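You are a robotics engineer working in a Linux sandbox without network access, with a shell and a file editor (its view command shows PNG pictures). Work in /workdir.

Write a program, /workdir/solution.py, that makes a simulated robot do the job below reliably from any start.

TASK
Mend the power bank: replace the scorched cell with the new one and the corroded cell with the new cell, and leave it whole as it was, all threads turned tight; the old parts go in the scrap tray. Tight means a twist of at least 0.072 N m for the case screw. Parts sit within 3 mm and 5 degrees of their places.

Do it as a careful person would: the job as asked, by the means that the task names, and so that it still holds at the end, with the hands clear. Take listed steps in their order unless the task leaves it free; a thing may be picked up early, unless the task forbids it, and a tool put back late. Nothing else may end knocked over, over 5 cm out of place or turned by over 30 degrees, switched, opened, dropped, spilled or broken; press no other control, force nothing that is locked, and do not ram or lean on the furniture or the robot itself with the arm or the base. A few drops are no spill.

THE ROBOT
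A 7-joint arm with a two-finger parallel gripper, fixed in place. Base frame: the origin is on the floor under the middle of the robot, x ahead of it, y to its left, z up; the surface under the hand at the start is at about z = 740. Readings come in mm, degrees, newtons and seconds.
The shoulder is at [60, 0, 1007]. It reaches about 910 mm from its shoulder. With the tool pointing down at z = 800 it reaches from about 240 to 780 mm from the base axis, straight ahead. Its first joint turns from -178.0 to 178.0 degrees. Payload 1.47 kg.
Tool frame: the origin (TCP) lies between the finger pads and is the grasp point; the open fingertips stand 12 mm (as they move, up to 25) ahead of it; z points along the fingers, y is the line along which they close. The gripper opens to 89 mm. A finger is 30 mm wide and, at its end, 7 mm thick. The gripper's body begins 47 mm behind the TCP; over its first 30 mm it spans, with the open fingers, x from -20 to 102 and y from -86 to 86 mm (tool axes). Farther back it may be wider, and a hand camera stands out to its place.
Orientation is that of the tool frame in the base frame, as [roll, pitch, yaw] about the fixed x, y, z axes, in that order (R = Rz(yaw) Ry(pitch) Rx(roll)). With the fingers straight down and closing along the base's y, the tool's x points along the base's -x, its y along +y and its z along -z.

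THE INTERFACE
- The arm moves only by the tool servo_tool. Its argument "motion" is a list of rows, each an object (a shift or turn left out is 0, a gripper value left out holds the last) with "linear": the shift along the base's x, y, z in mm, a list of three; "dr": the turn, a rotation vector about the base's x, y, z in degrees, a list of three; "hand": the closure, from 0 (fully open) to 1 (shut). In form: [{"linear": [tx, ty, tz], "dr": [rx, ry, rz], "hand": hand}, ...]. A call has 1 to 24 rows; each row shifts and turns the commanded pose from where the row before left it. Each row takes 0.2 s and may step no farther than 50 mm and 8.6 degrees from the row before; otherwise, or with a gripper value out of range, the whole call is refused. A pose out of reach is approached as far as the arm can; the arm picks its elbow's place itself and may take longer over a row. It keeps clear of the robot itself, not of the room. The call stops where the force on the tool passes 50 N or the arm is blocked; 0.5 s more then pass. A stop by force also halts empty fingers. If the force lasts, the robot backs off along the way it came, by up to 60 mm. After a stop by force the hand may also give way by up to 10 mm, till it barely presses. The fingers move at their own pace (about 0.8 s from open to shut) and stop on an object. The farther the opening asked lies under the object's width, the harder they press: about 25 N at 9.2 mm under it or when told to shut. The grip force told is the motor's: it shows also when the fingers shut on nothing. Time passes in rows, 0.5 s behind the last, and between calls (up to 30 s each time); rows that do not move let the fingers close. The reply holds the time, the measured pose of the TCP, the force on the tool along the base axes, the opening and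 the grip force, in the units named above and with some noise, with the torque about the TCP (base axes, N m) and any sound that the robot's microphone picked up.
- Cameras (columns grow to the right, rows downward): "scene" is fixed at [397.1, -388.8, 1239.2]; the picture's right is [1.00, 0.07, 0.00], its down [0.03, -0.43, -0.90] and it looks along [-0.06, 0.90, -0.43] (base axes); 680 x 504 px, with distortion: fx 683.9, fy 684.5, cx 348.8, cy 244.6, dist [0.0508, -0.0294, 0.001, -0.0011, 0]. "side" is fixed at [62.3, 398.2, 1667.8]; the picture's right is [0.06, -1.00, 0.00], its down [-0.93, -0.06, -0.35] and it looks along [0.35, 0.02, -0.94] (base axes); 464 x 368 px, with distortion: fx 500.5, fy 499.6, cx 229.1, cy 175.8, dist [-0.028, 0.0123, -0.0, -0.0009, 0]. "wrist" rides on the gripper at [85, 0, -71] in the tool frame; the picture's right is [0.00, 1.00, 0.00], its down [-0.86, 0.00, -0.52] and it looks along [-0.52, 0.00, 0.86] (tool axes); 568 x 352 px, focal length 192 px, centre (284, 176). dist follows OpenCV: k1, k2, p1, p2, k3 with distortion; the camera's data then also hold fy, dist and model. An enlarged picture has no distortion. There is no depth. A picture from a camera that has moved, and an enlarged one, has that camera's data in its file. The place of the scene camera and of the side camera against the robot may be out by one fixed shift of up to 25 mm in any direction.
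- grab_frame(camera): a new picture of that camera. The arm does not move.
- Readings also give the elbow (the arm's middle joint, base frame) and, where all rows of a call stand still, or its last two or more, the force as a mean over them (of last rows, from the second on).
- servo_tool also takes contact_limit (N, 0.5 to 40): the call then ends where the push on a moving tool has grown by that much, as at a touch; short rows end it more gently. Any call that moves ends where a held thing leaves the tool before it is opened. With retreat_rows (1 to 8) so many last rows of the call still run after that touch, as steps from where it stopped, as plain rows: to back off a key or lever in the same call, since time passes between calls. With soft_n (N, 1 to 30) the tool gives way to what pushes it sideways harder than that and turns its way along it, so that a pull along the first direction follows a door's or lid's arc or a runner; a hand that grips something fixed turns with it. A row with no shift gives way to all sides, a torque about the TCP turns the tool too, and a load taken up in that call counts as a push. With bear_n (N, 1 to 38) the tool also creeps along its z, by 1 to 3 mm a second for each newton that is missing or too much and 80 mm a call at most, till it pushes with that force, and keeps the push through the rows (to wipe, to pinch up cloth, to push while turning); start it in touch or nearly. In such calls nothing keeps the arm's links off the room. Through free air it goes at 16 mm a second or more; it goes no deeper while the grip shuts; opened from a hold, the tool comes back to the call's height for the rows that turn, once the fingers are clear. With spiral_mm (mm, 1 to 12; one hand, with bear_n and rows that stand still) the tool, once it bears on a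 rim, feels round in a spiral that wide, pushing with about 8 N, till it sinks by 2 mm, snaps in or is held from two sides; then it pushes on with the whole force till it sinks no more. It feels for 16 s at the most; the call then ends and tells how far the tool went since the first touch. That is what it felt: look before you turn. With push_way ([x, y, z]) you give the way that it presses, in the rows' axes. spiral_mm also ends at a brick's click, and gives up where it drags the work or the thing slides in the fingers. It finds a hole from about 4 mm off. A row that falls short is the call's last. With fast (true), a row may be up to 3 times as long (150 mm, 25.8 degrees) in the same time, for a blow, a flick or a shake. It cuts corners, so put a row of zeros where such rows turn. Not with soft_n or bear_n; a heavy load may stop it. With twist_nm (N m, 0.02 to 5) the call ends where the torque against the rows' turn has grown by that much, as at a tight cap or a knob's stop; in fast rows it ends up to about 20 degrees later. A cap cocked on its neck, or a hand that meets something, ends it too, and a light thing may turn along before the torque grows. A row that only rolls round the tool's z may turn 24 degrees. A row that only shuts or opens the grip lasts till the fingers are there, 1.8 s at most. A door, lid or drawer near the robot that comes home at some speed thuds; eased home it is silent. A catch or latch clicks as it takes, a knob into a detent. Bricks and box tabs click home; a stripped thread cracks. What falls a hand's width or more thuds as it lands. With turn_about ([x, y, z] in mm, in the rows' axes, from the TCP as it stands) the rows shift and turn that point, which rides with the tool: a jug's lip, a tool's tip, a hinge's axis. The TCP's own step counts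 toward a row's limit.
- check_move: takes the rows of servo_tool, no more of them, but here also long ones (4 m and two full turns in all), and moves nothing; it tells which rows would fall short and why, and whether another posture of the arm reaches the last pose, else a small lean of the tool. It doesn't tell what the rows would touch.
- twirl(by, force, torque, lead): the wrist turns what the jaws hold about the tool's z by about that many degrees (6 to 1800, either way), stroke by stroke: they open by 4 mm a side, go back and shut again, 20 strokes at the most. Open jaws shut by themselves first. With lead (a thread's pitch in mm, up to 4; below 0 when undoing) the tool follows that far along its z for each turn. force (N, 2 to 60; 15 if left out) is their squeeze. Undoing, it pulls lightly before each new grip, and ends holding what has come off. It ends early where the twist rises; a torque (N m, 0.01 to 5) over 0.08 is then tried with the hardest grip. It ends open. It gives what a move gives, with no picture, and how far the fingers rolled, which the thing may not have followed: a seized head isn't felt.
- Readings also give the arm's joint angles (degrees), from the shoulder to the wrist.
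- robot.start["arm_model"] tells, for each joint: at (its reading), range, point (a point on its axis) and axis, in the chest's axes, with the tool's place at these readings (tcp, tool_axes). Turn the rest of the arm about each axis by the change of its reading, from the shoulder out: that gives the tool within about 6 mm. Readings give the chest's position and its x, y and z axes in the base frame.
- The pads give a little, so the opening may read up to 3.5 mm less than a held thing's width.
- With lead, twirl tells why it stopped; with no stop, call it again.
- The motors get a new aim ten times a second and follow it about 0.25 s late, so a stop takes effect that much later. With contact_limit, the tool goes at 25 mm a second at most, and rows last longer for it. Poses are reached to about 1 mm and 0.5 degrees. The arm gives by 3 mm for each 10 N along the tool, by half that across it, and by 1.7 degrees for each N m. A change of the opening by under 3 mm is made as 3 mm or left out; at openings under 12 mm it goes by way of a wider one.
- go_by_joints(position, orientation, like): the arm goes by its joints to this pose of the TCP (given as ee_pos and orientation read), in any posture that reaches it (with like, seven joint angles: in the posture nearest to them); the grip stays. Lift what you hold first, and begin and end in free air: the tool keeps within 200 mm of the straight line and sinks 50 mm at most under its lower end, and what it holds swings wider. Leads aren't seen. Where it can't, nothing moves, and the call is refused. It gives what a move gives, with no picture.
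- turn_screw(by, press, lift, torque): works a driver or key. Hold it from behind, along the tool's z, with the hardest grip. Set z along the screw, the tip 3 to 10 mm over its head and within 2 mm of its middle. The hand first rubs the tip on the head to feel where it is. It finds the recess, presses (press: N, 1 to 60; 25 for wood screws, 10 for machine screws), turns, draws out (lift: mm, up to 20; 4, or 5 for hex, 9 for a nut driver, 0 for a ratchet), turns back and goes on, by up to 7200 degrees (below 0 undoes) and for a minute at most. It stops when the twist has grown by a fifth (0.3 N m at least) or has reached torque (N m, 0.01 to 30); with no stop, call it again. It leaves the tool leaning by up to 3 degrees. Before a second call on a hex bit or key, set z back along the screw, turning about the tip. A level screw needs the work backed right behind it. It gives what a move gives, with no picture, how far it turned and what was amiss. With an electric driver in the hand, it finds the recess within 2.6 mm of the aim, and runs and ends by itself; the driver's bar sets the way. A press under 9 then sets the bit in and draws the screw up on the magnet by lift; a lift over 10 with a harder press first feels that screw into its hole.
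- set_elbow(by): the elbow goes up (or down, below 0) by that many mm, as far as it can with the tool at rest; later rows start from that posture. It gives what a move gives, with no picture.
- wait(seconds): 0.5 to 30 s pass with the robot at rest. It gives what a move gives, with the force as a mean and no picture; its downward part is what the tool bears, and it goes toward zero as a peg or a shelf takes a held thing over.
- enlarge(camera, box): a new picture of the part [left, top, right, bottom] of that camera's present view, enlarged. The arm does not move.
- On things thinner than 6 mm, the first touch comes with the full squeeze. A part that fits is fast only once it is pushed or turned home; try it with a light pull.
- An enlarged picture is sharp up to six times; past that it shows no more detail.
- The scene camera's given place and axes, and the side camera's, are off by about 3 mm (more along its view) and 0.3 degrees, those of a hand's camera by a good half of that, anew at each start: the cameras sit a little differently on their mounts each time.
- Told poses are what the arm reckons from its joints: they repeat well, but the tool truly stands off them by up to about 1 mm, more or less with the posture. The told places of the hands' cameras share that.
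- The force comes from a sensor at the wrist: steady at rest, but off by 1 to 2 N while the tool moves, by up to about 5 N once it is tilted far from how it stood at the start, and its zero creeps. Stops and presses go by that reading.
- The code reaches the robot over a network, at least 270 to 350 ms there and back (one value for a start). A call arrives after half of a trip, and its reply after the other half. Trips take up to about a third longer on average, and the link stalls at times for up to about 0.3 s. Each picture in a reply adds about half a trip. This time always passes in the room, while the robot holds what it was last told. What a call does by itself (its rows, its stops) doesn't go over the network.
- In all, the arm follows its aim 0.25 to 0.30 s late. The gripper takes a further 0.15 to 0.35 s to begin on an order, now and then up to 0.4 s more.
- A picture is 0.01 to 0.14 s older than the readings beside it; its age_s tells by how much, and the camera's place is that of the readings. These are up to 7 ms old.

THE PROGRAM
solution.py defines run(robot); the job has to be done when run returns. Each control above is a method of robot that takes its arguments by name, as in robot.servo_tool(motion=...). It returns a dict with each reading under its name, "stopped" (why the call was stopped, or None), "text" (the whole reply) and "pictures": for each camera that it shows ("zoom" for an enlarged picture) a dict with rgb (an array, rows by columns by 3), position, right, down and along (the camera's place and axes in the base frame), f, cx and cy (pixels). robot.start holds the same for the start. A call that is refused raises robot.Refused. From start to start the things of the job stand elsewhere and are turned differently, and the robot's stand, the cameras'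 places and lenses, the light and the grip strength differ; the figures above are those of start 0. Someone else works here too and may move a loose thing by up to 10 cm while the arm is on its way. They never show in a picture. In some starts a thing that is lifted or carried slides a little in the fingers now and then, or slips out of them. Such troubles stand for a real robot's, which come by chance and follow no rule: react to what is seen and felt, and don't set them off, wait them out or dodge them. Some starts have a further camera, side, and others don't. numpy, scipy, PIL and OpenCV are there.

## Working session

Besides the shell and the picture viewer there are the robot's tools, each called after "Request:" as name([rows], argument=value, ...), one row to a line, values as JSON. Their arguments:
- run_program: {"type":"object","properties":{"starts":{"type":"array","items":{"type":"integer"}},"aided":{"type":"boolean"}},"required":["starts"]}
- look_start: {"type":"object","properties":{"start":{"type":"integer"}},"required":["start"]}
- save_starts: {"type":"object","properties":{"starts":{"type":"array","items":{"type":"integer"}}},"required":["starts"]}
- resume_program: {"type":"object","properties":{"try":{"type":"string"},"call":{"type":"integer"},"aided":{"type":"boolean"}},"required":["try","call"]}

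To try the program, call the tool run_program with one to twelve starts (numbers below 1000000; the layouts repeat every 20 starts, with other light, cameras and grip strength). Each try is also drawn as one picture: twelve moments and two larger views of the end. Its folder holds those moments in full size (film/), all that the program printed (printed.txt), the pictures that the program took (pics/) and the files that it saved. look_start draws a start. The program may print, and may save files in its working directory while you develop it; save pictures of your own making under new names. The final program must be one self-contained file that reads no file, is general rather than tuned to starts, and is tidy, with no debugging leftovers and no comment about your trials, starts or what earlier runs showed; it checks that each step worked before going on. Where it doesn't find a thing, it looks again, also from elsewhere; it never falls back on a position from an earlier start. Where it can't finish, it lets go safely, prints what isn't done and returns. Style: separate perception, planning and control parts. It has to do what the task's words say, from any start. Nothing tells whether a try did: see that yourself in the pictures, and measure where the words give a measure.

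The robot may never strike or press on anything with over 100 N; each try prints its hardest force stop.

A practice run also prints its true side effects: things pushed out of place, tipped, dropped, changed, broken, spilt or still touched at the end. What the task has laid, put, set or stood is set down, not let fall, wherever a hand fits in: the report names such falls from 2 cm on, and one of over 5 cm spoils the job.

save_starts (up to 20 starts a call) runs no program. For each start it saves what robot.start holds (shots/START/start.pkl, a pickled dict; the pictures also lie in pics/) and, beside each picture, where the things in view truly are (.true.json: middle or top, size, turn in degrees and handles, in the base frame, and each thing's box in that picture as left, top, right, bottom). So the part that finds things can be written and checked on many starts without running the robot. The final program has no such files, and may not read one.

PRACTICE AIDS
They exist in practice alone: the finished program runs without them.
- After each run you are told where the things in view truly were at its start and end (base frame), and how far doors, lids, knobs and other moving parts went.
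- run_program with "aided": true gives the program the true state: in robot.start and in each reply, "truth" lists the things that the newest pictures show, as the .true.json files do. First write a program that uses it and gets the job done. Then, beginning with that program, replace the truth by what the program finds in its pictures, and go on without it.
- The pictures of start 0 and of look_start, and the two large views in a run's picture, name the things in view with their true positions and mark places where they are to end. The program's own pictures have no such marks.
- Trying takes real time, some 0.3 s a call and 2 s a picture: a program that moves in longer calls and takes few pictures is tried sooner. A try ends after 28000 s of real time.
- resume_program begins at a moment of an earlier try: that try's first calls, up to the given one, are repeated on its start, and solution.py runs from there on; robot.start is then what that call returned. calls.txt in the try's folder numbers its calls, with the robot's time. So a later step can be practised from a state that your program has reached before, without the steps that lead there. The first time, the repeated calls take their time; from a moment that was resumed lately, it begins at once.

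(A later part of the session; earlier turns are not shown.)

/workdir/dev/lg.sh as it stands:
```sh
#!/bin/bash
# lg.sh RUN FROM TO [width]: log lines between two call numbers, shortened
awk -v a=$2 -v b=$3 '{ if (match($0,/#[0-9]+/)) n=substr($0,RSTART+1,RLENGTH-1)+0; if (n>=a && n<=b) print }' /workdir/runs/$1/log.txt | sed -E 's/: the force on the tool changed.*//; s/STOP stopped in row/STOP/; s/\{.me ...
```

```bash
cd /workdir && cat dev/x9.py; cat runs/043_start92/printed.txt; dev/lg.sh 043_start92 770 1000 150 | grep -v "circle<\|pic v\|  fit\|settle<" | cut -c1-190
```

```text
_carry0 = Carrier.carry
_D = {'rng': None, 'done': set(), 'plan': {}}
_KINDS = ('Cell', 'Board', 'Driver', 'Cover')
def _carry(self, part, place, margin=12.0):
    arm = self.arm
    if _D['rng'] is None: _D['rng'] = np.random.default_rng(int(arm.robot.start['pictures']['wrist']['rgb'].sum()))
    rng = _D['rng']
    points = np.vstack([part.skin(self.held, 4), hand_points(arm.gap)])
    poses = low_route(Terrain(self.bench, part), points, arm.aim, place * self.held.inv(), arm.wrist, margin)
    p = {'Cell': 0.15, 'Board': 0.3, 'Driver': 0.4, 'Cover': 0.0}[type(part).__name__]
    if type(part).__name__ in _KINDS and id(part) not in _D['done'] and len(poses) > 9 and rng.random() < p:
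        _D['done'].add(id(part)); k = int(rng.integers(1, len(poses) - 2))
        arm.travel(poses[:k]); arm.holding = None; arm.follow(poses[k:k + 3], arm.gap + 7)
        log('DROP', part.name, k, len(poses), loc(poses[k] * self.held))
        raise Setback('injected drop')
    arm.travel(poses)
Carrier.carry = _carry

_mount0 = Carrier.mount
def _mount(self, part, x, z):
    rng = _D['rng']
    if not isinstance(part, Cell) and rng.random() < 0.5:
        d = turn([0, 0, rng.uniform(0, 360)]) @ (rng.uniform(15, 100), 0, 0)
        for _ in range(50):
            if min(b.distance(part.skin(part.pose.shifted(d), 10)).min() for b in self.bench.boxes(part)) > 25: break
            d = turn([0, 0, rng.uniform(0, 360)]) @ (rng.uniform(15, 100), 0, 0)
        part.pose = part.rested = part.pose.shifted(d).nudged((0, 0, 0), (0, 0, rng.uniform(-10, 10))); log('DROP fake move', part.name, d)
    _mount0(self, part, x, z)
Carrier.mount = _mount
#147 The board: injected drop.
#183 The scorched cell: it slipped out of the fingers.
#278 The new cell: injected drop.
#340 The new cell: the fingers shut to 0 mm, not to 16.
#444 The new cell: it slipped out of the fingers.
#505 The cover: it is not where it was.
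#653 The screwdriver: injected drop.
#707 The screwdriver: it slipped out of the fingers.
#786 The screwdriver: it slipped out of the fingers.
#859 The screwdriver: it does not go into its place.
#899 The screwdriver: the arm does not reach there.
#939 The screwdriver: the arm does not reach there.
#994 Stopped: the screwdriver is not to be found. Not done: tightening the screws, the last check.
 > find_cap [250.19 25.46 90.99] y90.1 t[0. 0.]
#771 1833s go<look_at_driver<put_back [251.16 -59.48 150.5] y90.3 t[-0. 0.3] F [-0.1 -0.1 -0.9] Tz 0.02 g 52.8 0.0 
 > find_cap [250.01 25.46 90.99] y87.1 t[0. 0.]
#773 1836s go<look_at_cover<with_driver [-0.64 -49.51 159.5] y89.7 t[0.2 -0.] F [0.1 -0.3 -0.6] Tz 0.02 g 52.8 0.2 
 fit find_resting<sight<look_at_cover ['v166'] x [-0.19 -0.05 -0. 0. -0. -0.01] share 1.00
 > find_resting [-0.22 0.68 40.02] y-0.1 t[-0. -0.]
#775 1840s go<look_at_driver<with_driver [249.86 -57.38 150.3] y90.2 t[0.1 -0.3] F [0.1 0.1 -0.8] Tz 0.02 g 52.8 0.1 
 > find_cap [250.08 25.46 90.99] y87.1 t[0. 0.]
#777 1842s go<look_at_driver<with_driver [249.96 -59.48 150.5] y90.2 t[0.1 -0.3] F [-0.2 -0. -0.8] Tz 0.01 g 52.8 0.1 
 > find_cap [250.07 25.45 90.99] y86.1 t[0. 0.]
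 > choose_hold [('hold', array([0., 0., 82.]), 0), '[249.63 27.96 3.99] y86.1 t[0.3 -1.7]', '[-0.22 0.68 106.] y179.9 t[0. 0.]']
#779 1845s go<take<pick [250.45 24.52 140.] y86.0 t[0.4 -1.6] F [-0.1 -0.5 -0.9] Tz 0.02 g 52.8 0.0 
#780 1846s take<pick<with_driver [250.45 24.42 140.] y86.1 t[0.4 -1.6] F [-0.1 -0.2 -0.9] Tz 0.02 g 52.8 0.1 
#781 1849s reach<take<pick [249.95 25.32 89.1] y86.1 t[0.4 -1.6] F [-0.3 -0.3 -0.7] Tz 0.01 g 52.8 0.1 
#782 1851s reach<take<pick [250.05 25.42 86.1] y86.1 t[0.4 -1.6] F [-0.4 -0.3 -0.6] Tz 0.03 g 52.8 0.0 
#783 1852s open<shut<grasp [250.15 25.52 86.4] y86.1 t[0.4 -1.6] F [-0.2 -0.1 -0.5] Tz 0.02 g 33.9 27.2 
#784 1854s rise<take<pick [250.05 25.32 92.9] y86.1 t[0.4 -1.7] F [-0.1 -0.1 -1.4] Tz 0.01 g 33.9 26.7 
#785 1860s measure_tip<with_driver<do_up [35.66 -60.7 140.6] y166.1 t[0.4 -0.1] F [0.2 -0.6 -1.3] Tz 0.02 g 33.9 26.6 
#786 1862s measure_tip<with_driver<do_up [-0.04 -51.11 157.6] y179.8 t[0.1 -0.1] F [0.2 -0.5 -0.7] Tz 0.01 g 0.0 21.3 STOP 5: the held thing left the 
!!! The screwdriver: it slipped out of the fingers.
#787 1864s open<let_go<with_driver [-0.04 -51.11 157.7] y179.8 t[0.1 -0.2] F [0.3 -0.4 -0.8] Tz 0.03 g 52.8 0.1 
#788 1865s rise<let_go<with_driver [-0.14 -50.91 168.] y179.8 t[0.1 -0.2] F [0. -0.1 -0.7] Tz 0.02 g 52.8 0.1 
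 > spots [(0.44, [-41.0, -119.0, 19.0]), (-0.1, [-2.0, -134.0, 23.0])]
 fit find_resting<hunt<with_driver ['v173', 'v174', 'v175', 'v176'] x [1.79 -0.01 0. -0. -0. -0.72] share 0.13
 > find_resting None
 > spots [(-0.94, [227.0, -30.0, 19.0]), (-1.0, [191.0, -6.0, 97.0]), (-1.0, [232.0, 37.0, 25.0])]
 > fallen None [0.02, 0.02, 0.04, 0.03]
 > spots [(0.72, [-40.0, -119.0, 21.0]), (-0.01, [-3.0, -138.0, 33.0])]
 > fallen ('[2.34 -139.03 7.95] y158.2 t[-65.2 23.5]', [305.0, -69.0, 753.0], [-0.91, 0.4, 0.13]) [0.98, 0.54, 0.98, 0.98]
 > choose_hold [('hold', array([16.4, 0. , 79.2]), 45), '[2.34 -139.03 7.95] y-21.8 t[-65.2 23.5]', '[249.69 27.59 3.99] y-79.9 t[0. 0.]']
#828 1960s go<take<pick [-87.33 -99.72 81.2] y-23.7 t[-33.8 14.5] F [0. -0.2 -0.6] Tz 0.06 g 52.8 0.1 
#829 1961s take<pick<with_driver [-87.23 -99.82 81.2] y-23.7 t[-33.8 14.5] F [0. -0.3 -0.7] Tz 0.07 g 52.8 0.2 
#830 1965s reach<take<pick [-69.13 -108.02 36.9] y-23.2 t[-34. 14.2] F [-0.1 -0.1 -0.7] Tz 0.05 g 52.8 0.1 
#831 1966s reach<take<pick [-67.33 -108.32 34.9] y-23.2 t[-34. 14.2] F [0.3 0. -0.8] Tz 0.03 g 52.8 0.1 
#832 1968s open<shut<grasp [-67.43 -108.02 34.8] y-23.6 t[-33.9 14.3] F [-0.1 -0.2 -0.3] Tz 0.04 g 35.5 26.2 
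#833 1970s rise<take<pick [-67.13 -108.22 41.3] y-23.6 t[-33.9 14.3] F [0.3 -0.1 -1.7] Tz 0.04 g 35.5 26.3 
#834 1976s with_driver<do_up [172.76 -26.99 115.3] y-65.9 t[9.8 -22.2] F [0.1 -0.6 -1.5] Tz 0.02 g 35.5 26.4 
#835 1978s with_driver<do_up [253.36 11.02 123.2] y-80.0 t[7.2 -44.2] F [0.2 -0.4 -1.3] Tz 0.04 g 35.5 26.8 
 > held ('[248.01 38.86 46.35] y-79.9 t[1.5 -8.]', 'moved 10.1') [0.88, 0.9, 0.91]
#837 1982s lower<put_back<with_driver [252.76 11.02 122.3] y-79.9 t[6.1 -36.2] F [0.2 -0.5 -1.9] Tz 0.05 g 35.5 26.3 
#838 1983s reach<lower<put_back [252.86 11.12 122.3] y-79.9 t[6.1 -36.2] F [0. -0.5 -1.8] Tz 0.02 g 35.5 26.1 
#839 1986s feel<lower<put_back [252.66 11.62 110.6] y-79.9 t[6. -36.2] F [-0.1 -0.5 -0.5] Tz 0.01 g 35.5 26.6 STOP 12
#840 1988s rise<lower<put_back [253.26 10.62 115.8] y-79.9 t[6.1 -36.2] F [-0.1 -0.5 -1.3] Tz 0.01 g 35.5 26.7 
 > held ('[250.48 24.07 35.19] y-79.8 t[-0.7 4.5]', 'moved 4.3') [0.89, 0.89, 0.89]
#842 1991s lower<put_back<with_driver [253.16 7.92 121.4] y-80.2 t[6.4 -40.9] F [0.5 -0.6 -1.5] Tz 0.07 g 35.5 26.6 
#843 1992s reach<lower<put_back [253.16 8.02 121.4] y-80.2 t[6.3 -40.9] F [0.4 -0.4 -1.4] Tz 0.06 g 35.5 27.2 
#844 1995s feel<lower<put_back [253.06 8.52 110.] y-80.1 t[6.4 -40.9] F [0.4 -0.5 -0.2] Tz 0.05 g 35.5 26.2 STOP 12
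#845 2013s spiral<lower<put_back [252.46 8.72 107.5] y-80.0 t[6.5 -41.] F [-1.9 -0.2 5.7] Tz -0.01 g 35.5 25.9 {'the tool went since the first touch':
#846 2014s rise<lower<put_back [252.36 8.22 109.3] y-80.0 t[6.4 -40.8] F [-0.2 -0.4 -1.7] Tz 0.0 g 35.5 26.0 
 > held ('[251.29 24.11 32.08] y-80.2 t[-1.8 4.3]', 'moved 4.6') [0.89, 0.9, 0.91]
#848 2017s lower<put_back<with_driver [253.06 6.42 117.8] y-80.6 t[8.3 -44.9] F [-0.1 -0.3 -1.3] Tz 0.01 g 35.5 26.1 
#849 2018s reach<lower<put_back [253.06 6.42 117.9] y-80.6 t[8.3 -44.9] F [-0.1 -0.3 -1.5] Tz 0.01 g 35.5 26.3 
#850 2022s feel<lower<put_back [253.46 6.72 107.3] y-80.6 t[8.3 -44.9] F [0.5 -0.6 -0.5] Tz 0.06 g 35.5 25.9 STOP 12
#851 2039s spiral<lower<put_back [253.86 3.92 96.8] y-80.4 t[7.7 -44.8] F [0.6 0.2 1.9] Tz 0.03 g 34.4 23.1 {'the tool went since the first touch': [-
#852 2041s rise<lower<put_back [252.56 3.52 99.5] y-80.8 t[7.8 -44.9] F [0.1 -0.4 -1.7] Tz 0.04 g 34.4 23.0 
 > held ('[252.88 16.81 30.33] y-79.9 t[-3.4 14.9]', 'moved 17.5') [0.82, 0.89, 0.91]
#854 2044s lower<put_back<with_driver [254.66 -2.58 106.4] y-82.5 t[10.2 -59.2] F [0. -1. -1.9] Tz 0.01 g 34.4 22.9 
#855 2045s reach<lower<put_back [254.16 -2.28 105.9] y-82.5 t[9.6 -59.7] F [0. -1.1 -1.4] Tz 0.01 g 34.4 22.9 
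#856 2048s feel<lower<put_back [254.36 -2.48 100.1] y-82.4 t[9.6 -59.7] F [0.2 -0.4 -0.1] Tz 0.04 g 34.4 23.2 STOP 8
#857 2066s spiral<lower<put_back [259.76 -2.18 95.4] y-82.4 t[9.8 -59.5] F [-0.8 1.1 3.1] Tz -0.03 g 33.9 22.5 {'the tool went since the first touch':
#858 2067s rise<lower<put_back [259.86 -3.88 98.6] y-82.4 t[9.8 -59.5] F [-0.3 -0.7 -1.6] Tz -0.02 g 33.9 22.1 
 > held ('[262.06 -8.97 35.03] y-79.2 t[-4.2 21.6]', 'moved 32.1') [0.83, 0.84, 0.85]
!!! The screwdriver: it does not go into its place.
#860 2074s let_go<with_driver<do_up [22.97 -106.51 61.9] y-40.2 t[3.3 -1.] F [-0.1 -0.5 -1.6] Tz 0.02 g 33.9 22.5 
#861 2079s let_go<with_driver<do_up [-215.33 -103.83 60.8] y0.2 t[-55.2 -0.1] F [0.2 0.2 -1.1] Tz 0.02 g 33.9 22.1 
#862 2084s feel<let_go<with_driver [-215.63 -104.33 38.7] y0.2 t[-55.2 -0.1] F [0.2 0.1 -0.5] Tz 0.04 g 33.9 22.7 STOP 21
#863 2086s open<let_go<with_driver [-215.63 -104.43 38.7] y0.2 t[-55.2 -0.1] F [0.3 0.1 -0.7] Tz 0.04 g 53.1 0.0 
#864 2090s rise<let_go<with_driver [-215.93 -104.43 145.8] y0.2 t[-55.2 -0.1] F [-0.2 0.1 -0.5] Tz 0.05 g 53.1 0.0 
 > spots [(0.58, [-152.0, -92.0, 22.0]), (-0.14, [-112.0, -99.0, 28.0])]
 > spots [(0.67, [-152.0, -91.0, 23.0]), (-0.0, [-126.0, -93.0, 58.0])]
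 > fallen ('[-106.27 -85.54 9.31] y-176.0 t[-79.9 -6.5]', [334.0, 43.0, 755.0], [-0.98, -0.11, 0.13]) [0.98, 0.6, 0.98, 0.98]
 > choose_hold [('hold', array([16.4, 0. , 79.2]), 45), '[-106.27 -85.54 9.31] y4.0 t[-79.9 -6.5]', '[249.69 27.59 3.99] y-79.9 t[0. 0.]']
#885 2149s go<take<pick [-202.83 -97.23 83.2] y6.2 t[-36.9 -4.1] F [-0.1 -0.1 -0.3] Tz 0.05 g 52.8 0.1 
#886 2150s take<pick<with_driver [-202.73 -97.33 83.3] y6.2 t[-36.9 -4.1] F [0. -0.1 -0.3] Tz 0.06 g 52.8 0.0 
#887 2154s reach<take<pick [-183.73 -94.23 38.4] y6.2 t[-36.9 -4.1] F [-0.3 0.2 -0.5] Tz 0.03 g 52.8 0.1 
#888 2155s reach<take<pick [-182.43 -94.03 36.3] y6.2 t[-36.9 -4.1] F [0.1 -0.3 -0.6] Tz 0.07 g 52.8 0.1 
#889 2157s open<shut<grasp [-182.33 -94.13 36.4] y6.3 t[-36.9 -4.2] F [-0.2 -0. -1.] Tz 0.04 g 36.0 27.4 
#890 2159s rise<take<pick [-181.83 -93.83 43.3] y6.3 t[-36.9 -4.2] F [-0.2 0.1 -1.5] Tz 0.03 g 36.0 26.8 
#891 2165s with_driver<do_up [-126.73 -142.22 56.4] y41.1 t[-19.7 -17.8] F [-0.1 -0.2 -1.7] Tz 0.03 g 36.0 26.7 {'out of reach, approached as far as t
#892 2166s with_driver<do_up [-126.83 -142.02 56.4] y41.1 t[-19.7 -17.8] F [-0.1 -0.1 -1.6] Tz 0.03 g 36.0 27.3 {'out of reach, approached as far as t
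#893 2167s with_driver<do_up [-126.83 -142.02 56.4] y41.1 t[-19.7 -17.8] F [-0.1 -0.1 -1.8] Tz 0.03 g 36.0 26.6 {'out of reach, approached as far as t
 > held ('[-76.09 -97.14 10.45] y40.2 t[-44.8 -38.6]', 'moved 5.5') [0.95, 0.95, 0.96]
#895 2170s lower<put_back<with_driver [-127.13 -142.02 62.] y41.1 t[-19.7 -17.8] F [0.1 0.2 -1.3] Tz 0.02 g 36.0 27.2 {'out of reach, approached as fa
#896 2171s lower<put_back<with_driver [-127.03 -142.12 61.9] y41.1 t[-19.7 -17.8] F [-0. 0.2 -1.3] Tz 0.03 g 36.0 26.7 {'out of reach, approached as f
#897 2172s lower<put_back<with_driver [-127.03 -142.12 61.9] y41.1 t[-19.7 -17.8] F [0.2 0.3 -1.4] Tz 0.03 g 36.0 27.2 {'out of reach, approached as f
#898 2173s reach<lower<put_back [-127.03 -142.12 61.9] y41.1 t[-19.7 -17.8] F [0.2 0.2 -1.2] Tz 0.03 g 36.0 26.9 {'out of reach, approached as far as 
#899 2175s reach<lower<put_back [-127.03 -142.12 61.9] y41.1 t[-19.7 -17.8] F [0.2 0.1 -1.3] Tz 0.03 g 36.0 26.8 {'out of reach, approached as far as 
!!! The screwdriver: the arm does not reach there.
#900 2176s let_go<with_driver<do_up [-127.03 -142.12 61.9] y41.1 t[-19.7 -17.8] F [0.2 0.2 -1.4] Tz 0.03 g 36.0 27.0 {'out of reach, approached as far
#901 2178s let_go<with_driver<do_up [-127.03 -142.12 61.9] y41.1 t[-19.7 -17.8] F [0.1 0.3 -1.4] Tz 0.02 g 36.0 27.2 {'out of reach, approached as far
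#902 2179s let_go<with_driver<do_up [-127.03 -142.12 61.9] y41.1 t[-19.7 -17.8] F [0.1 0.4 -1.4] Tz 0.02 g 36.0 28.0 {'out of reach, approached as far
#903 2183s feel<let_go<with_driver [-127.13 -142.22 43.1] y41.1 t[-19.8 -17.9] F [-0.1 0.2 -0.4] Tz 0.01 g 36.0 27.6 STOP 17
#904 2184s open<let_go<with_driver [-127.23 -142.22 43.2] y41.1 t[-19.8 -17.9] F [-0.2 0.1 -0.5] Tz 0.02 g 52.8 0.0 
#905 2188s rise<let_go<with_driver [-127.23 -142.42 145.9] y41.1 t[-19.8 -17.9] F [-0. 0.3 -0.4] Tz 0.02 g 52.8 0.0 
#907 2192s straighten<go<circle [-126.83 -142.12 362.7] y41.1 t[-19.8 -17.9] F [-0.3 0.1 -0.8] Tz 0.01 g 52.8 0.0 
#908 2195s straighten<go<circle [-140.75 33.98 363.5] y94.3 t[0.3 0.] F [0.2 0.2 -0.7] Tz 0.03 g 52.8 0.1 
 > spots [(0.69, [-111.0, -128.0, 21.0]), (-0.04, [-86.0, -96.0, 32.0])]
 > spots [(0.67, [-110.0, -128.0, 23.0]), (-0.01, [-74.0, -107.0, 30.0])]
 > fallen ('[-75.33 -97.3 9.53] y-138.1 t[-47.5 -41.5]', [296.0, 1.0, 755.0], [-0.74, -0.66, 0.13]) [0.99, 0.58, 0.99, 0.99]
 > choose_hold [('hold', array([13.6, 0. , 86.3]), 30), '[-75.33 -97.3 9.53] y41.9 t[-47.5 -41.5]', '[249.69 27.59 3.99] y-169.9 t[0. 0.]']
#927 2248s go<take<pick [-158.32 -171.83 81.4] y42.0 t[-36. -32.] F [-0.8 -0.2 -0.6] Tz 0.01 g 52.8 0.0 
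#928 2249s take<pick<with_driver [-158.42 -171.73 81.4] y42.0 t[-35.9 -32.] F [-0.8 -0.2 -0.8] Tz 0.0 g 52.8 0.0 
#929 2253s reach<take<pick [-138.93 -155.22 36.5] y42.1 t[-36. -32.1] F [-0.6 -0. -0.7] Tz -0.01 g 52.8 0.0 
#930 2254s reach<take<pick [-137.73 -153.62 34.6] y42.1 t[-36. -32.1] F [-1. 0.2 -0.5] Tz -0.05 g 52.8 0.2 
#931 2256s open<shut<grasp [-137.93 -153.62 34.6] y42.1 t[-35.9 -32.] F [-0.9 0.2 -0.2] Tz -0.05 g 36.0 26.6 
#932 2258s rise<take<pick [-137.63 -153.02 41.2] y42.1 t[-35.9 -32.] F [-0.5 0.1 -1.4] Tz -0.01 g 36.0 26.7 
#933 2261s with_driver<do_up [-134.92 -214.12 48.4] y42.6 t[-35.4 -32.3] F [-1.3 0.2 -1.4] Tz -0.07 g 36.0 26.3 {'out of reach, approached as far as t
#934 2262s with_driver<do_up [-135.02 -214.02 48.4] y42.5 t[-35.3 -32.3] F [-1.1 0.2 -1.2] Tz -0.06 g 36.0 26.9 {'out of reach, approached as far as t
 > held ('[-74.76 -156.85 16.81] y41.9 t[-44.9 -42.2]', 'moved 5.4') [0.98, 0.98, 0.98]
#936 2265s lower<put_back<with_driver [-134.72 -216.22 49.9] y42.5 t[-35.3 -32.3] F [-0.6 -0.1 -1.3] Tz -0.01 g 36.0 26.1 {'out of reach, approached a
#937 2266s lower<put_back<with_driver [-134.72 -216.22 50.] y42.5 t[-35.3 -32.3] F [-0.6 -0.1 -1.4] Tz 0.0 g 36.0 26.2 {'out of reach, approached as f
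#938 2267s reach<lower<put_back [-134.72 -216.22 50.] y42.5 t[-35.3 -32.3] F [-0.7 0.1 -1.5] Tz -0.02 g 36.0 26.5 {'out of reach, approached as far as
#939 2268s reach<lower<put_back [-134.72 -216.22 50.] y42.5 t[-35.3 -32.3] F [-0.6 -0.1 -1.6] Tz 0.01 g 36.0 27.1 {'out of reach, approached as far as
!!! The screwdriver: the arm does not reach there.
#940 2270s let_go<with_driver<do_up [-134.72 -216.12 50.] y42.5 t[-35.3 -32.3] F [-0.7 -0.1 -1.5] Tz 0.0 g 36.0 27.0 {'out of reach, approached as far
#941 2271s let_go<with_driver<do_up [-134.72 -216.22 50.] y42.5 t[-35.3 -32.3] F [-0.7 -0. -1.4] Tz -0.01 g 36.0 26.8 {'out of reach, approached as fa
#942 2272s let_go<with_driver<do_up [-134.72 -216.12 50.] y42.5 t[-35.3 -32.3] F [-0.7 -0. -1.4] Tz -0.01 g 36.0 26.8 {'out of reach, approached as fa
#943 2278s feel<let_go<with_driver [-134.72 -216.12 50.] y42.5 t[-35.3 -32.3] F [-0.6 -0. -1.3] Tz -0.01 g 36.0 26.9 
#944 2283s feel<let_go<with_driver [-134.72 -216.22 50.] y42.5 t[-35.3 -32.3] F [-0.6 -0. -1.3] Tz -0.01 g 36.0 26.8 
#945 2284s open<let_go<with_driver [-134.72 -216.22 50.] y42.5 t[-35.3 -32.3] F [-0.7 -0.1 -0.6] Tz 0.01 g 53.1 0.1 {'heard': 'thud'}
#946 2285s rise<let_go<with_driver [-135.02 -216.22 52.9] y42.5 t[-35.3 -32.3] F [-0.9 -0.2 -0.7] Tz -0.01 g 53.1 0.1 {'out of reach, approached as fa
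#948 2288s straighten<go<circle [-135.02 -216.12 52.9] y42.5 t[-35.3 -32.3] F [-1. -0.2 -0.5] Tz -0.02 g 53.1 0.1 {'out of reach, approached as far as
#949 2292s straighten<go<circle [-176.25 30.17 362.5] y99.5 t[0.1 -0.1] F [-0.7 -0.2 -0.6] Tz 0.01 g 53.1 0.0 
 > spots [(-0.96, [-2.0, -335.0, 44.0]), (-1.0, [-220.0, -320.0, 22.0]), (-1.0, [-104.0, -23.0, 74.0])]
 fit find_resting<hunt<with_driver ['v208', 'v209', 'v210', 'v211'] x [2.06 -0.75 0. 0. 0. -1.91] share 0.05
 > find_resting None
 > spots [(-1.0, [-23.0, -34.0, 83.0]), (-1.0, [-101.0, -105.0, 36.0]), (-1.0, [-99.0, -91.0, 51.0])]
 > fallen None [0.47, 0.23, 0.16, 0.48]
 > spots [(-1.0, [-203.0, -121.0, 51.0]), (-1.0, [-51.0, 84.0, 112.0]), (-1.0, [-115.0, 55.0, 47.0])]
 > spots [(-1.0, [-139.0, -77.0, 47.0]), (-1.0, [-184.0, -107.0, 25.0]), (-1.0, [-120.0, 24.0, 95.0])]
 > spots [(-1.0, [27.0, -91.0, 51.0]), (-1.0, [258.0, -70.0, 65.0]), (-1.0, [115.0, 85.0, 47.0])]
!!! Stopped: the screwdriver is not to be found. Not done: tightening the screws, the last check.
#995 2412s open<withdraw [229.85 15.42 160.8] y90.0 t[0. 0.] F [-0.5 0.2 -0.8] Tz 0.01 g 88.8 0.1 
#996 2414s rise<withdraw [229.45 15.12 231.1] y90.0 t[0. 0.] F [-0.4 0.4 -1.1] Tz 0.02 g 88.8 0.1 
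END 2414.1
 part cover [425.7 -109.9 807.2] [-0.22 0.68 40.02] y-0.1 t[-0. -0.]
 part board [424.9 -109.8 822.7] [-0.32 -0.16 76.02] y-0.1 t[-0. -0.]
 part cell [425.2 -67.6 781.7] [-42.51 0.17 10.] y-0.0 t[0. 0.]
 part scorched cell [509.5 218.4 773.7] [-328.54 84.49 2.] y-0.0 t[0. 0.]
 part cell [425.2 -110. 781.7] [-0.11 0.16 10.] y-0.0 t[0. 0.]
 part corroded cell [488.8 179.9 773.7] [-290.09 63.79 2.] y-0.0 t[0. 0.]
 part cell [425.2 -152.4 781.7] [42.29 0.15 10.] y-0.0 t[0. 0.]
 part new cell [424.7 -89.2 781.7] [-20.9 -0.29 10.01] y0.0 t[-0. 0.]
 part new cell [425.3 -131.1 781.7] [20.93 0.25 10.02] y0.0 t[-0. -0.]
 part screwdriver [233.8 -1.5 768.5] [-74.7 -159. 18.62] y41.9 t[-44.9 -42.2]
```

```bash
cd /workdir && grep -n "pic v\|> held" runs/043_start92/log.txt | sed -n '/#83[0-9] pic/,/#86[0-9]/p' | head -20; cat dev/show.py; ls runs/043_start92/*held.jpg
```

```text
1064:  #836 pic v181 in_hand<check_grip<with_driver f 342
1065:  > held ('[248.01  38.86  46.35] y-79.9 t[ 1.5 -8. ]', 'moved 10.1') [0.88, 0.9, 0.91]
1070:  #841 pic v182 in_hand<check_grip<lower f 368
1071:  > held ('[250.48  24.07  35.19] y-79.8 t[-0.7  4.5]', 'moved 4.3') [0.89, 0.89, 0.89]
1077:  #847 pic v183 in_hand<check_grip<lower f 360
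1078:  > held ('[251.29  24.11  32.08] y-80.2 t[-1.8  4.3]', 'moved 4.6') [0.89, 0.9, 0.91]
1084:  #853 pic v184 in_hand<check_grip<lower f 347
1085:  > held ('[252.88  16.81  30.33] y-79.9 t[-3.4 14.9]', 'moved 17.5') [0.82, 0.89, 0.91]
1091:  #859 pic v185 in_hand<check_grip<lower f 339
1092:  > held ('[262.06  -8.97  35.03] y-79.2 t[-4.2 21.6]', 'moved 32.1') [0.83, 0.84, 0.85]
1102:  #868 pic v186 circle<suspects<hunt f 192
import sys; sys.path.insert(0,'/workdir/dev')
from util import *; from mont import mont
# usage: show.py RUN COLS n n n ...   (fit overlay if there is one)
r=f'/workdir/runs/{sys.argv[1]}/'; ims=[]
for a in sys.argv[3:]:
    if ':' in a: rr,a=a.split(':'); r=f'/workdir/runs/{rr}/'
    raw=a.endswith('r'); lo,_,hi=a.rstrip('r').partition('-')
    for n in range(int(lo),int(hi or lo)+1):
        j=sorted(glob.glob(r+f'v{n:03d}_*.jpg'),key=os.path.getmtime)
        im=cv2.imread(j[-1]) if j and not raw else draw(ldv(r+f'v{n:03d}.pkl'),[])
        cv2.putText(im,f'{r.split("/")[-2]} {n}',(4,14),0,.5,(0,255,255),1); ims.append(im)
mont(ims,'/workdir/tmp/a.png',int(sys.argv[2]))
runs/043_start92/v012_held.jpg
runs/043_start92/v069_held.jpg
runs/043_start92/v087_held.jpg
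runs/043_start92/v096_held.jpg
runs/043_start92/v113_held.jpg
runs/043_start92/v117_held.jpg
runs/043_start92/v130_held.jpg
runs/043_start92/v163_held.jpg
runs/043_start92/v181_held.jpg
runs/043_start92/v182_held.jpg
runs/043_start92/v183_held.jpg
runs/043_start92/v184_held.jpg
runs/043_start92/v185_held.jpg
runs/043_start92/v194_held.jpg
runs/043_start92/v203_held.jpg
```

```bash
cd /workdir && python3 dev/show.py 043_start92 2 181 181r 182 182r 163 163r
```

```text
(no output)
```

View /workdir/tmp/a.png

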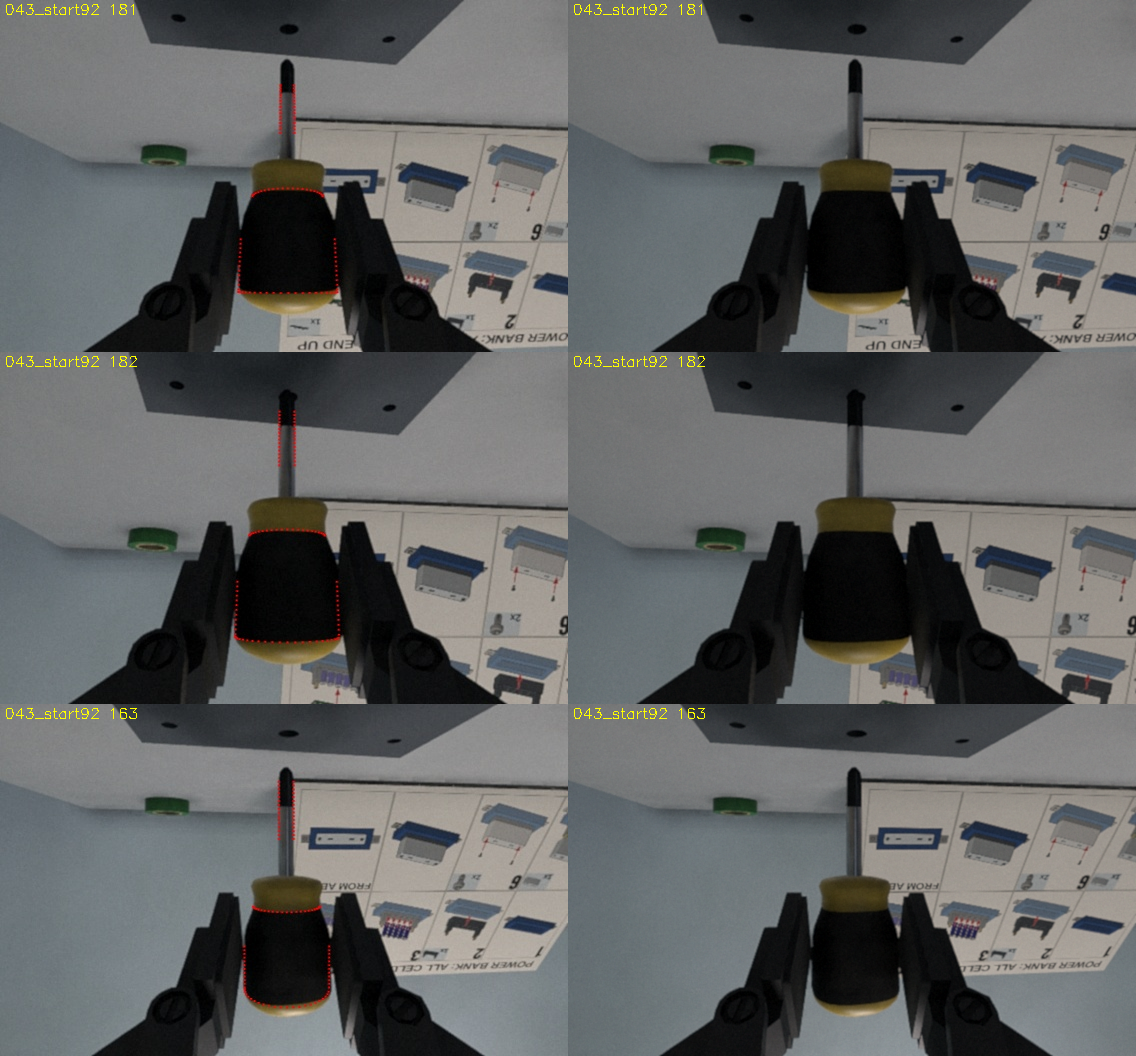

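```bash
cd /workdir && for s in 93 94 95 96 97 98 99 100 101 102 103; do echo "== $s"; grep -n "DROP screwdriver" runs/043_start$s/log.txt | cut -c1-140; awk '/DROP screwdriver/{f=1} f && (/!!!/ || /> spots/ || /> fallen/ || /heard/ || /> held/)' runs/043_start$s/log.txt | cut -c1-170 | head -14; done
```

```text
== 93
560:DROP screwdriver 34 38 [  0.6  -19.54 124.01] y179.6 t[ 0. -0.]
!!! The screwdriver: injected drop.
#433 1011s open<let_go<with_driver [  0.57  -0.13 205.9 ] y179.5 t[0.1 0.1] F [-0.4 -0.6  0.1] T [0.099, -0.085, 0.01] g 52.8 0.1 q7 -100 q [10, 25, 3]  {'heard': 'thud, 
  > spots [(-0.9, [119.0, -47.0, 120.0]), (-0.9, [106.0, -113.0, 53.0]), (-0.91, [-119.0, -14.0, 167.0])]
  > spots [(-1.0, [289.0, -36.0, 43.0]), (-1.0, [272.0, 41.0, 35.0]), (-1.0, [309.0, 27.0, 66.0])]
  > fallen None [0.1, 0.09, 0.08, 0.12]
  > spots [(-0.88, [-51.0, -243.0, 16.0]), (-0.88, [-58.0, -234.0, 24.0]), (-0.98, [49.0, -76.0, 52.0])]
  > spots [(-0.94, [-355.0, -10.0, 65.0]), (-0.95, [-298.0, -16.0, 63.0]), (-1.0, [-106.0, -68.0, 56.0])]
  > spots [(-0.77, [112.0, -157.0, 37.0]), (-0.83, [139.0, -130.0, 27.0]), (-0.85, [87.0, -112.0, 40.0])]
!!! Stopped: the screwdriver is not to be found. Not done: tightening the screws, the last check.
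== 94
1103:DROP screwdriver 6 38 [  0.96 -34.59  92.  ] y-179.8 t[ 0.1 -0.4]
!!! The screwdriver: injected drop.
  > spots [(0.53, [7.0, -82.0, 18.0]), (0.01, [8.0, -55.0, 52.0])]
  > spots [(-0.88, [288.0, 2.0, 86.0]), (-0.88, [354.0, -6.0, 141.0]), (-0.91, [321.0, -9.0, 111.0])]
  > fallen None [0.09, 0.07, 0.1, 0.07]
  > spots [(0.77, [5.0, -82.0, 20.0]), (0.07, [-7.0, -43.0, 16.0])]
  > fallen ('[ -2.74 -36.24   7.62] y-74.5 t[ 13. -75.]', [342.0, -168.0, 753.0], [0.23, -0.97, 0.13]) [0.97, 0.62, 0.97, 0.96]
  > held ('[248.96  33.65  44.95] y-80.0 t[ 0.4 -2. ]', 'moved 4.1') [0.99, 1.0, 1.0]
  > held ('[249.44  28.59  35.71] y-80.0 t[ 0.2 -0.4]', 'moved 0.3') [0.98, 0.99, 0.99]
== 95
624:DROP screwdriver 6 13 [ -0.22   0.98 116.87] y151.7 t[-0.5  0.3]
!!! The screwdriver: injected drop.
  > spots [(0.66, [-74.0, -105.0, 20.0]), (-0.08, [-107.0, -82.0, 33.0])]
  > spots [(0.72, [-75.0, -107.0, 21.0]), (-0.01, [-110.0, -84.0, 30.0])]
  > fallen ('[-119.57  -93.59    7.72] y-17.5 t[ 70.6 -17.8]', [316.0, 64.0, 753.0], [0.94, -0.31, 0.13]) [0.98, 0.58, 0.98, 0.98]
  > held ('[ 43.02 -22.2   56.59] y29.3 t[ 17.7 -70.7]', 'moved 4.9') [0.96, 0.97, 0.97]
  > held ('[250.28  28.43  36.06] y9.8 t[-0.5 -0.3]', 'moved 0.5') [0.98, 0.98, 0.98]
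== 96
679:DROP screwdriver 10 38 [  0.63 -50.63  60.  ] y179.5 t[-0.  -0.1]
!!! The screwdriver: injected drop.
  > spots [(0.49, [-29.0, -75.0, 17.0]), (-0.03, [-1.0, -73.0, 54.0])]
  > spots [(-1.0, [289.0, -36.0, 43.0]), (-1.0, [273.0, 41.0, 35.0]), (-1.0, [309.0, 27.0, 66.0])]
  > fallen None [0.06, 0.07, 0.11, 0.15]
  > spots [(0.68, [-27.0, -77.0, 20.0]), (0.0, [-3.0, -70.0, 56.0])]
  > fallen ('[  9.99 -49.04   7.96] y-156.2 t[-55.6 -33.4]', [410.0, 226.0, 754.0], [-0.83, -0.55, 0.12]) [0.99, 0.56, 0.99, 0.99]
  > held ('[238.59 -45.67  42.45] y-93.9 t[-0.2  1.8]', 'moved 4.9') [0.92, 0.93, 0.93]
  > held ('[249.57  28.46  35.57] y-80.2 t[0.4 0.2]', 'moved 0.6') [0.91, 0.91, 0.91]
== 97
707:DROP screwdriver 32 38 [  0.68 -34.4  108.01] y179.9 t[-0. -0.]
!!! The screwdriver: injected drop.
  > spots [(0.17, [-4.0, -62.0, 34.0]), (0.07, [-7.0, -64.0, 37.0]), (-0.08, [-17.0, -26.0, 24.0])]
  > spots [(-1.0, [289.0, -36.0, 43.0]), (-1.0, [273.0, 41.0, 35.0]), (-1.0, [309.0, 27.0, 66.0])]
  > fallen None [0.09, 0.1, 0.09, 0.11]
  > spots [(0.35, [-5.0, -60.0, 31.0]), (0.17, [-5.0, -66.0, 40.0]), (-0.01, [-10.0, -20.0, 29.0])]
  > spots [(-0.37, [-43.0, -58.0, 51.0]), (-0.54, [-68.0, -30.0, 49.0]), (-0.84, [-22.0, -96.0, 48.0])]
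  > spots [(-0.18, [16.0, -62.0, 42.0]), (-0.31, [-17.0, -32.0, 47.0]), (-0.61, [-13.0, -97.0, 33.0])]
!!! Stopped: the screwdriver is not to be found. Not done: tightening the screws, the last check.
== 98
766:DROP screwdriver 32 38 [  0.58 -34.94 108.02] y179.8 t[0. 0.]
!!! The screwdriver: injected drop.
  > spots [(0.48, [-12.0, -21.0, 56.0])]
  > spots [(-1.0, [289.0, -37.0, 43.0]), (-1.0, [272.0, 40.0, 35.0]), (-1.0, [309.0, 26.0, 66.0])]
  > fallen None [0.15, 0.12, 0.13, 0.22]
  > spots [(0.48, [-0.0, -38.0, 89.0])]
  > fallen None [0.42, 0.47, 0.44, 0.32]
  > spots [(0.52, [-6.0, -29.0, 59.0])]
  > spots [(0.46, [4.0, -35.0, 87.0])]
  > fallen ('[30.32 23.45 24.42] y-98.1 t[-20.2 -36.2]', [420.0, 316.0, 799.0], [-0.35, -0.59, 0.73]) [0.47, 0.71, 0.41, 0.44]
!!! The screwdriver: the hand met something on its way.
  > spots [(0.46, [6.0, -35.0, 87.0])]
  > spots [(0.53, [7.0, -35.0, 84.0])]
  > fallen None [0.41, 0.45, 0.37, 0.32]
  > spots [(0.48, [10.0, -35.0, 89.0])]
== 99
== 100
616:DROP screwdriver 4 13 [-23.24   0.52 116.86] y139.0 t[0.1 0.2]
!!! The screwdriver: injected drop.
#493 1100s go<circle<suspects [  0.58   0.48 247.3 ] y150.6 t[-0.3  0.1] F [-0.6  0.4 -0.1] T [-0.106, -0.064, -0.03] g 52.9 0.1 q7 -56 q [27, 22, -1]  {'heard': 'thud'}
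#494 1102s go<circle<suspects [-45.24   1.31 186.7 ] y-179.8 t[ 0.  -0.1] F [-0.5 -0.4  0.1] T [0.014, -0.057, -0.01] g 88.8 0.0 q7 -78 q [29, 26, -4]  {'heard': 'thud, t
  > spots [(-1.22, [71.0, -118.0, 140.0]), (-1.22, [112.0, -173.0, 140.0]), (-1.22, [48.0, -151.0, 177.0])]
  > spots [(-1.0, [289.0, -36.0, 43.0]), (-1.0, [272.0, 41.0, 35.0]), (-1.0, [309.0, 27.0, 66.0])]
  > fallen None [0.07, 0.1, 0.09, 0.17]
  > spots [(-0.95, [5.0, -186.0, 41.0]), (-0.97, [16.0, -198.0, 22.0]), (-1.0, [-72.0, -38.0, 55.0])]
  > spots [(-0.88, [-222.0, 6.0, 60.0]), (-0.89, [-201.0, 38.0, 39.0]), (-0.92, [-267.0, 43.0, 38.0])]
  > spots [(-0.87, [231.0, 190.0, 66.0]), (-0.92, [229.0, 194.0, 110.0]), (-0.95, [186.0, -166.0, 22.0])]
!!! Stopped: the screwdriver is not to be found. Not done: tightening the screws, the last check.
== 101
709:DROP screwdriver 3 17 [ 59.55   1.19 133.08] y116.8 t[ 3.2 -0.5]
!!! The screwdriver: injected drop.
  > spots [(-0.79, [56.0, -79.0, 181.0]), (-0.82, [58.0, -54.0, 220.0]), (-0.84, [57.0, -60.0, 212.0])]
  > spots [(-0.94, [245.0, -55.0, 28.0]), (-0.94, [298.0, -55.0, 49.0]), (-0.97, [229.0, 86.0, 78.0])]
  > fallen None [0.05, 0.07, 0.12, 0.24]
  > spots [(-0.66, [16.0, 128.0, 100.0]), (-0.8, [-7.0, 151.0, 58.0]), (-0.8, [77.0, 94.0, 93.0])]
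  > spots [(-0.51, [-85.0, 89.0, 105.0]), (-0.62, [-59.0, 54.0, 111.0]), (-0.62, [-74.0, 42.0, 71.0])]
  > spots [(-0.78, [155.0, 138.0, 61.0]), (-0.8, [112.0, 37.0, 109.0]), (-0.82, [151.0, 48.0, 102.0])]
!!! Stopped: the screwdriver is not to be found. Not done: tightening the screws, the last check.
== 102
595:DROP screwdriver 2 38 [251.19  26.86  34.71] y100.8 t[-3.4  4.5]
!!! The screwdriver: injected drop.
  > spots [(0.55, [236.0, 25.0, 84.0])]
== 103
606:DROP screwdriver 3 34 [  0.75 -15.6  108.02] y179.6 t[0.3 0. ]
!!! The screwdriver: injected drop.
#469 1129s open<let_go<with_driver [  0.8  -30.83 182.1 ] y179.6 t[-1.1  0.4] F [ 0.8  0.2 -0.8] T [-0.05, 0.148, -0.04] g 52.4 0.0 q7 -107 q [8, 18, -3]  {'heard': 'thud
  > spots [(-0.87, [13.0, -191.0, 48.0]), (-0.89, [6.0, -230.0, 29.0]), (-1.0, [-116.0, 45.0, 154.0])]
  > spots [(-1.0, [289.0, -35.0, 42.0]), (-1.0, [273.0, 42.0, 34.0]), (-1.0, [310.0, 28.0, 65.0])]
  > fallen None [0.07, 0.07, 0.06, 0.13]
  > spots [(-0.92, [28.0, -176.0, 18.0]), (-0.93, [18.0, -252.0, 37.0]), (-1.0, [-45.0, -59.0, 81.0])]
  > spots [(-0.88, [-138.0, -142.0, 32.0]), (-0.89, [-279.0, 54.0, 36.0]), (-0.9, [-213.0, 43.0, 43.0])]
  > spots [(-0.92, [200.0, -181.0, 26.0]), (-0.92, [213.0, -146.0, 35.0]), (-1.0, [287.0, -55.0, 98.0])]
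!!! Stopped: the screwdriver is not to be found. Not done: tightening the screws, the last check.
```

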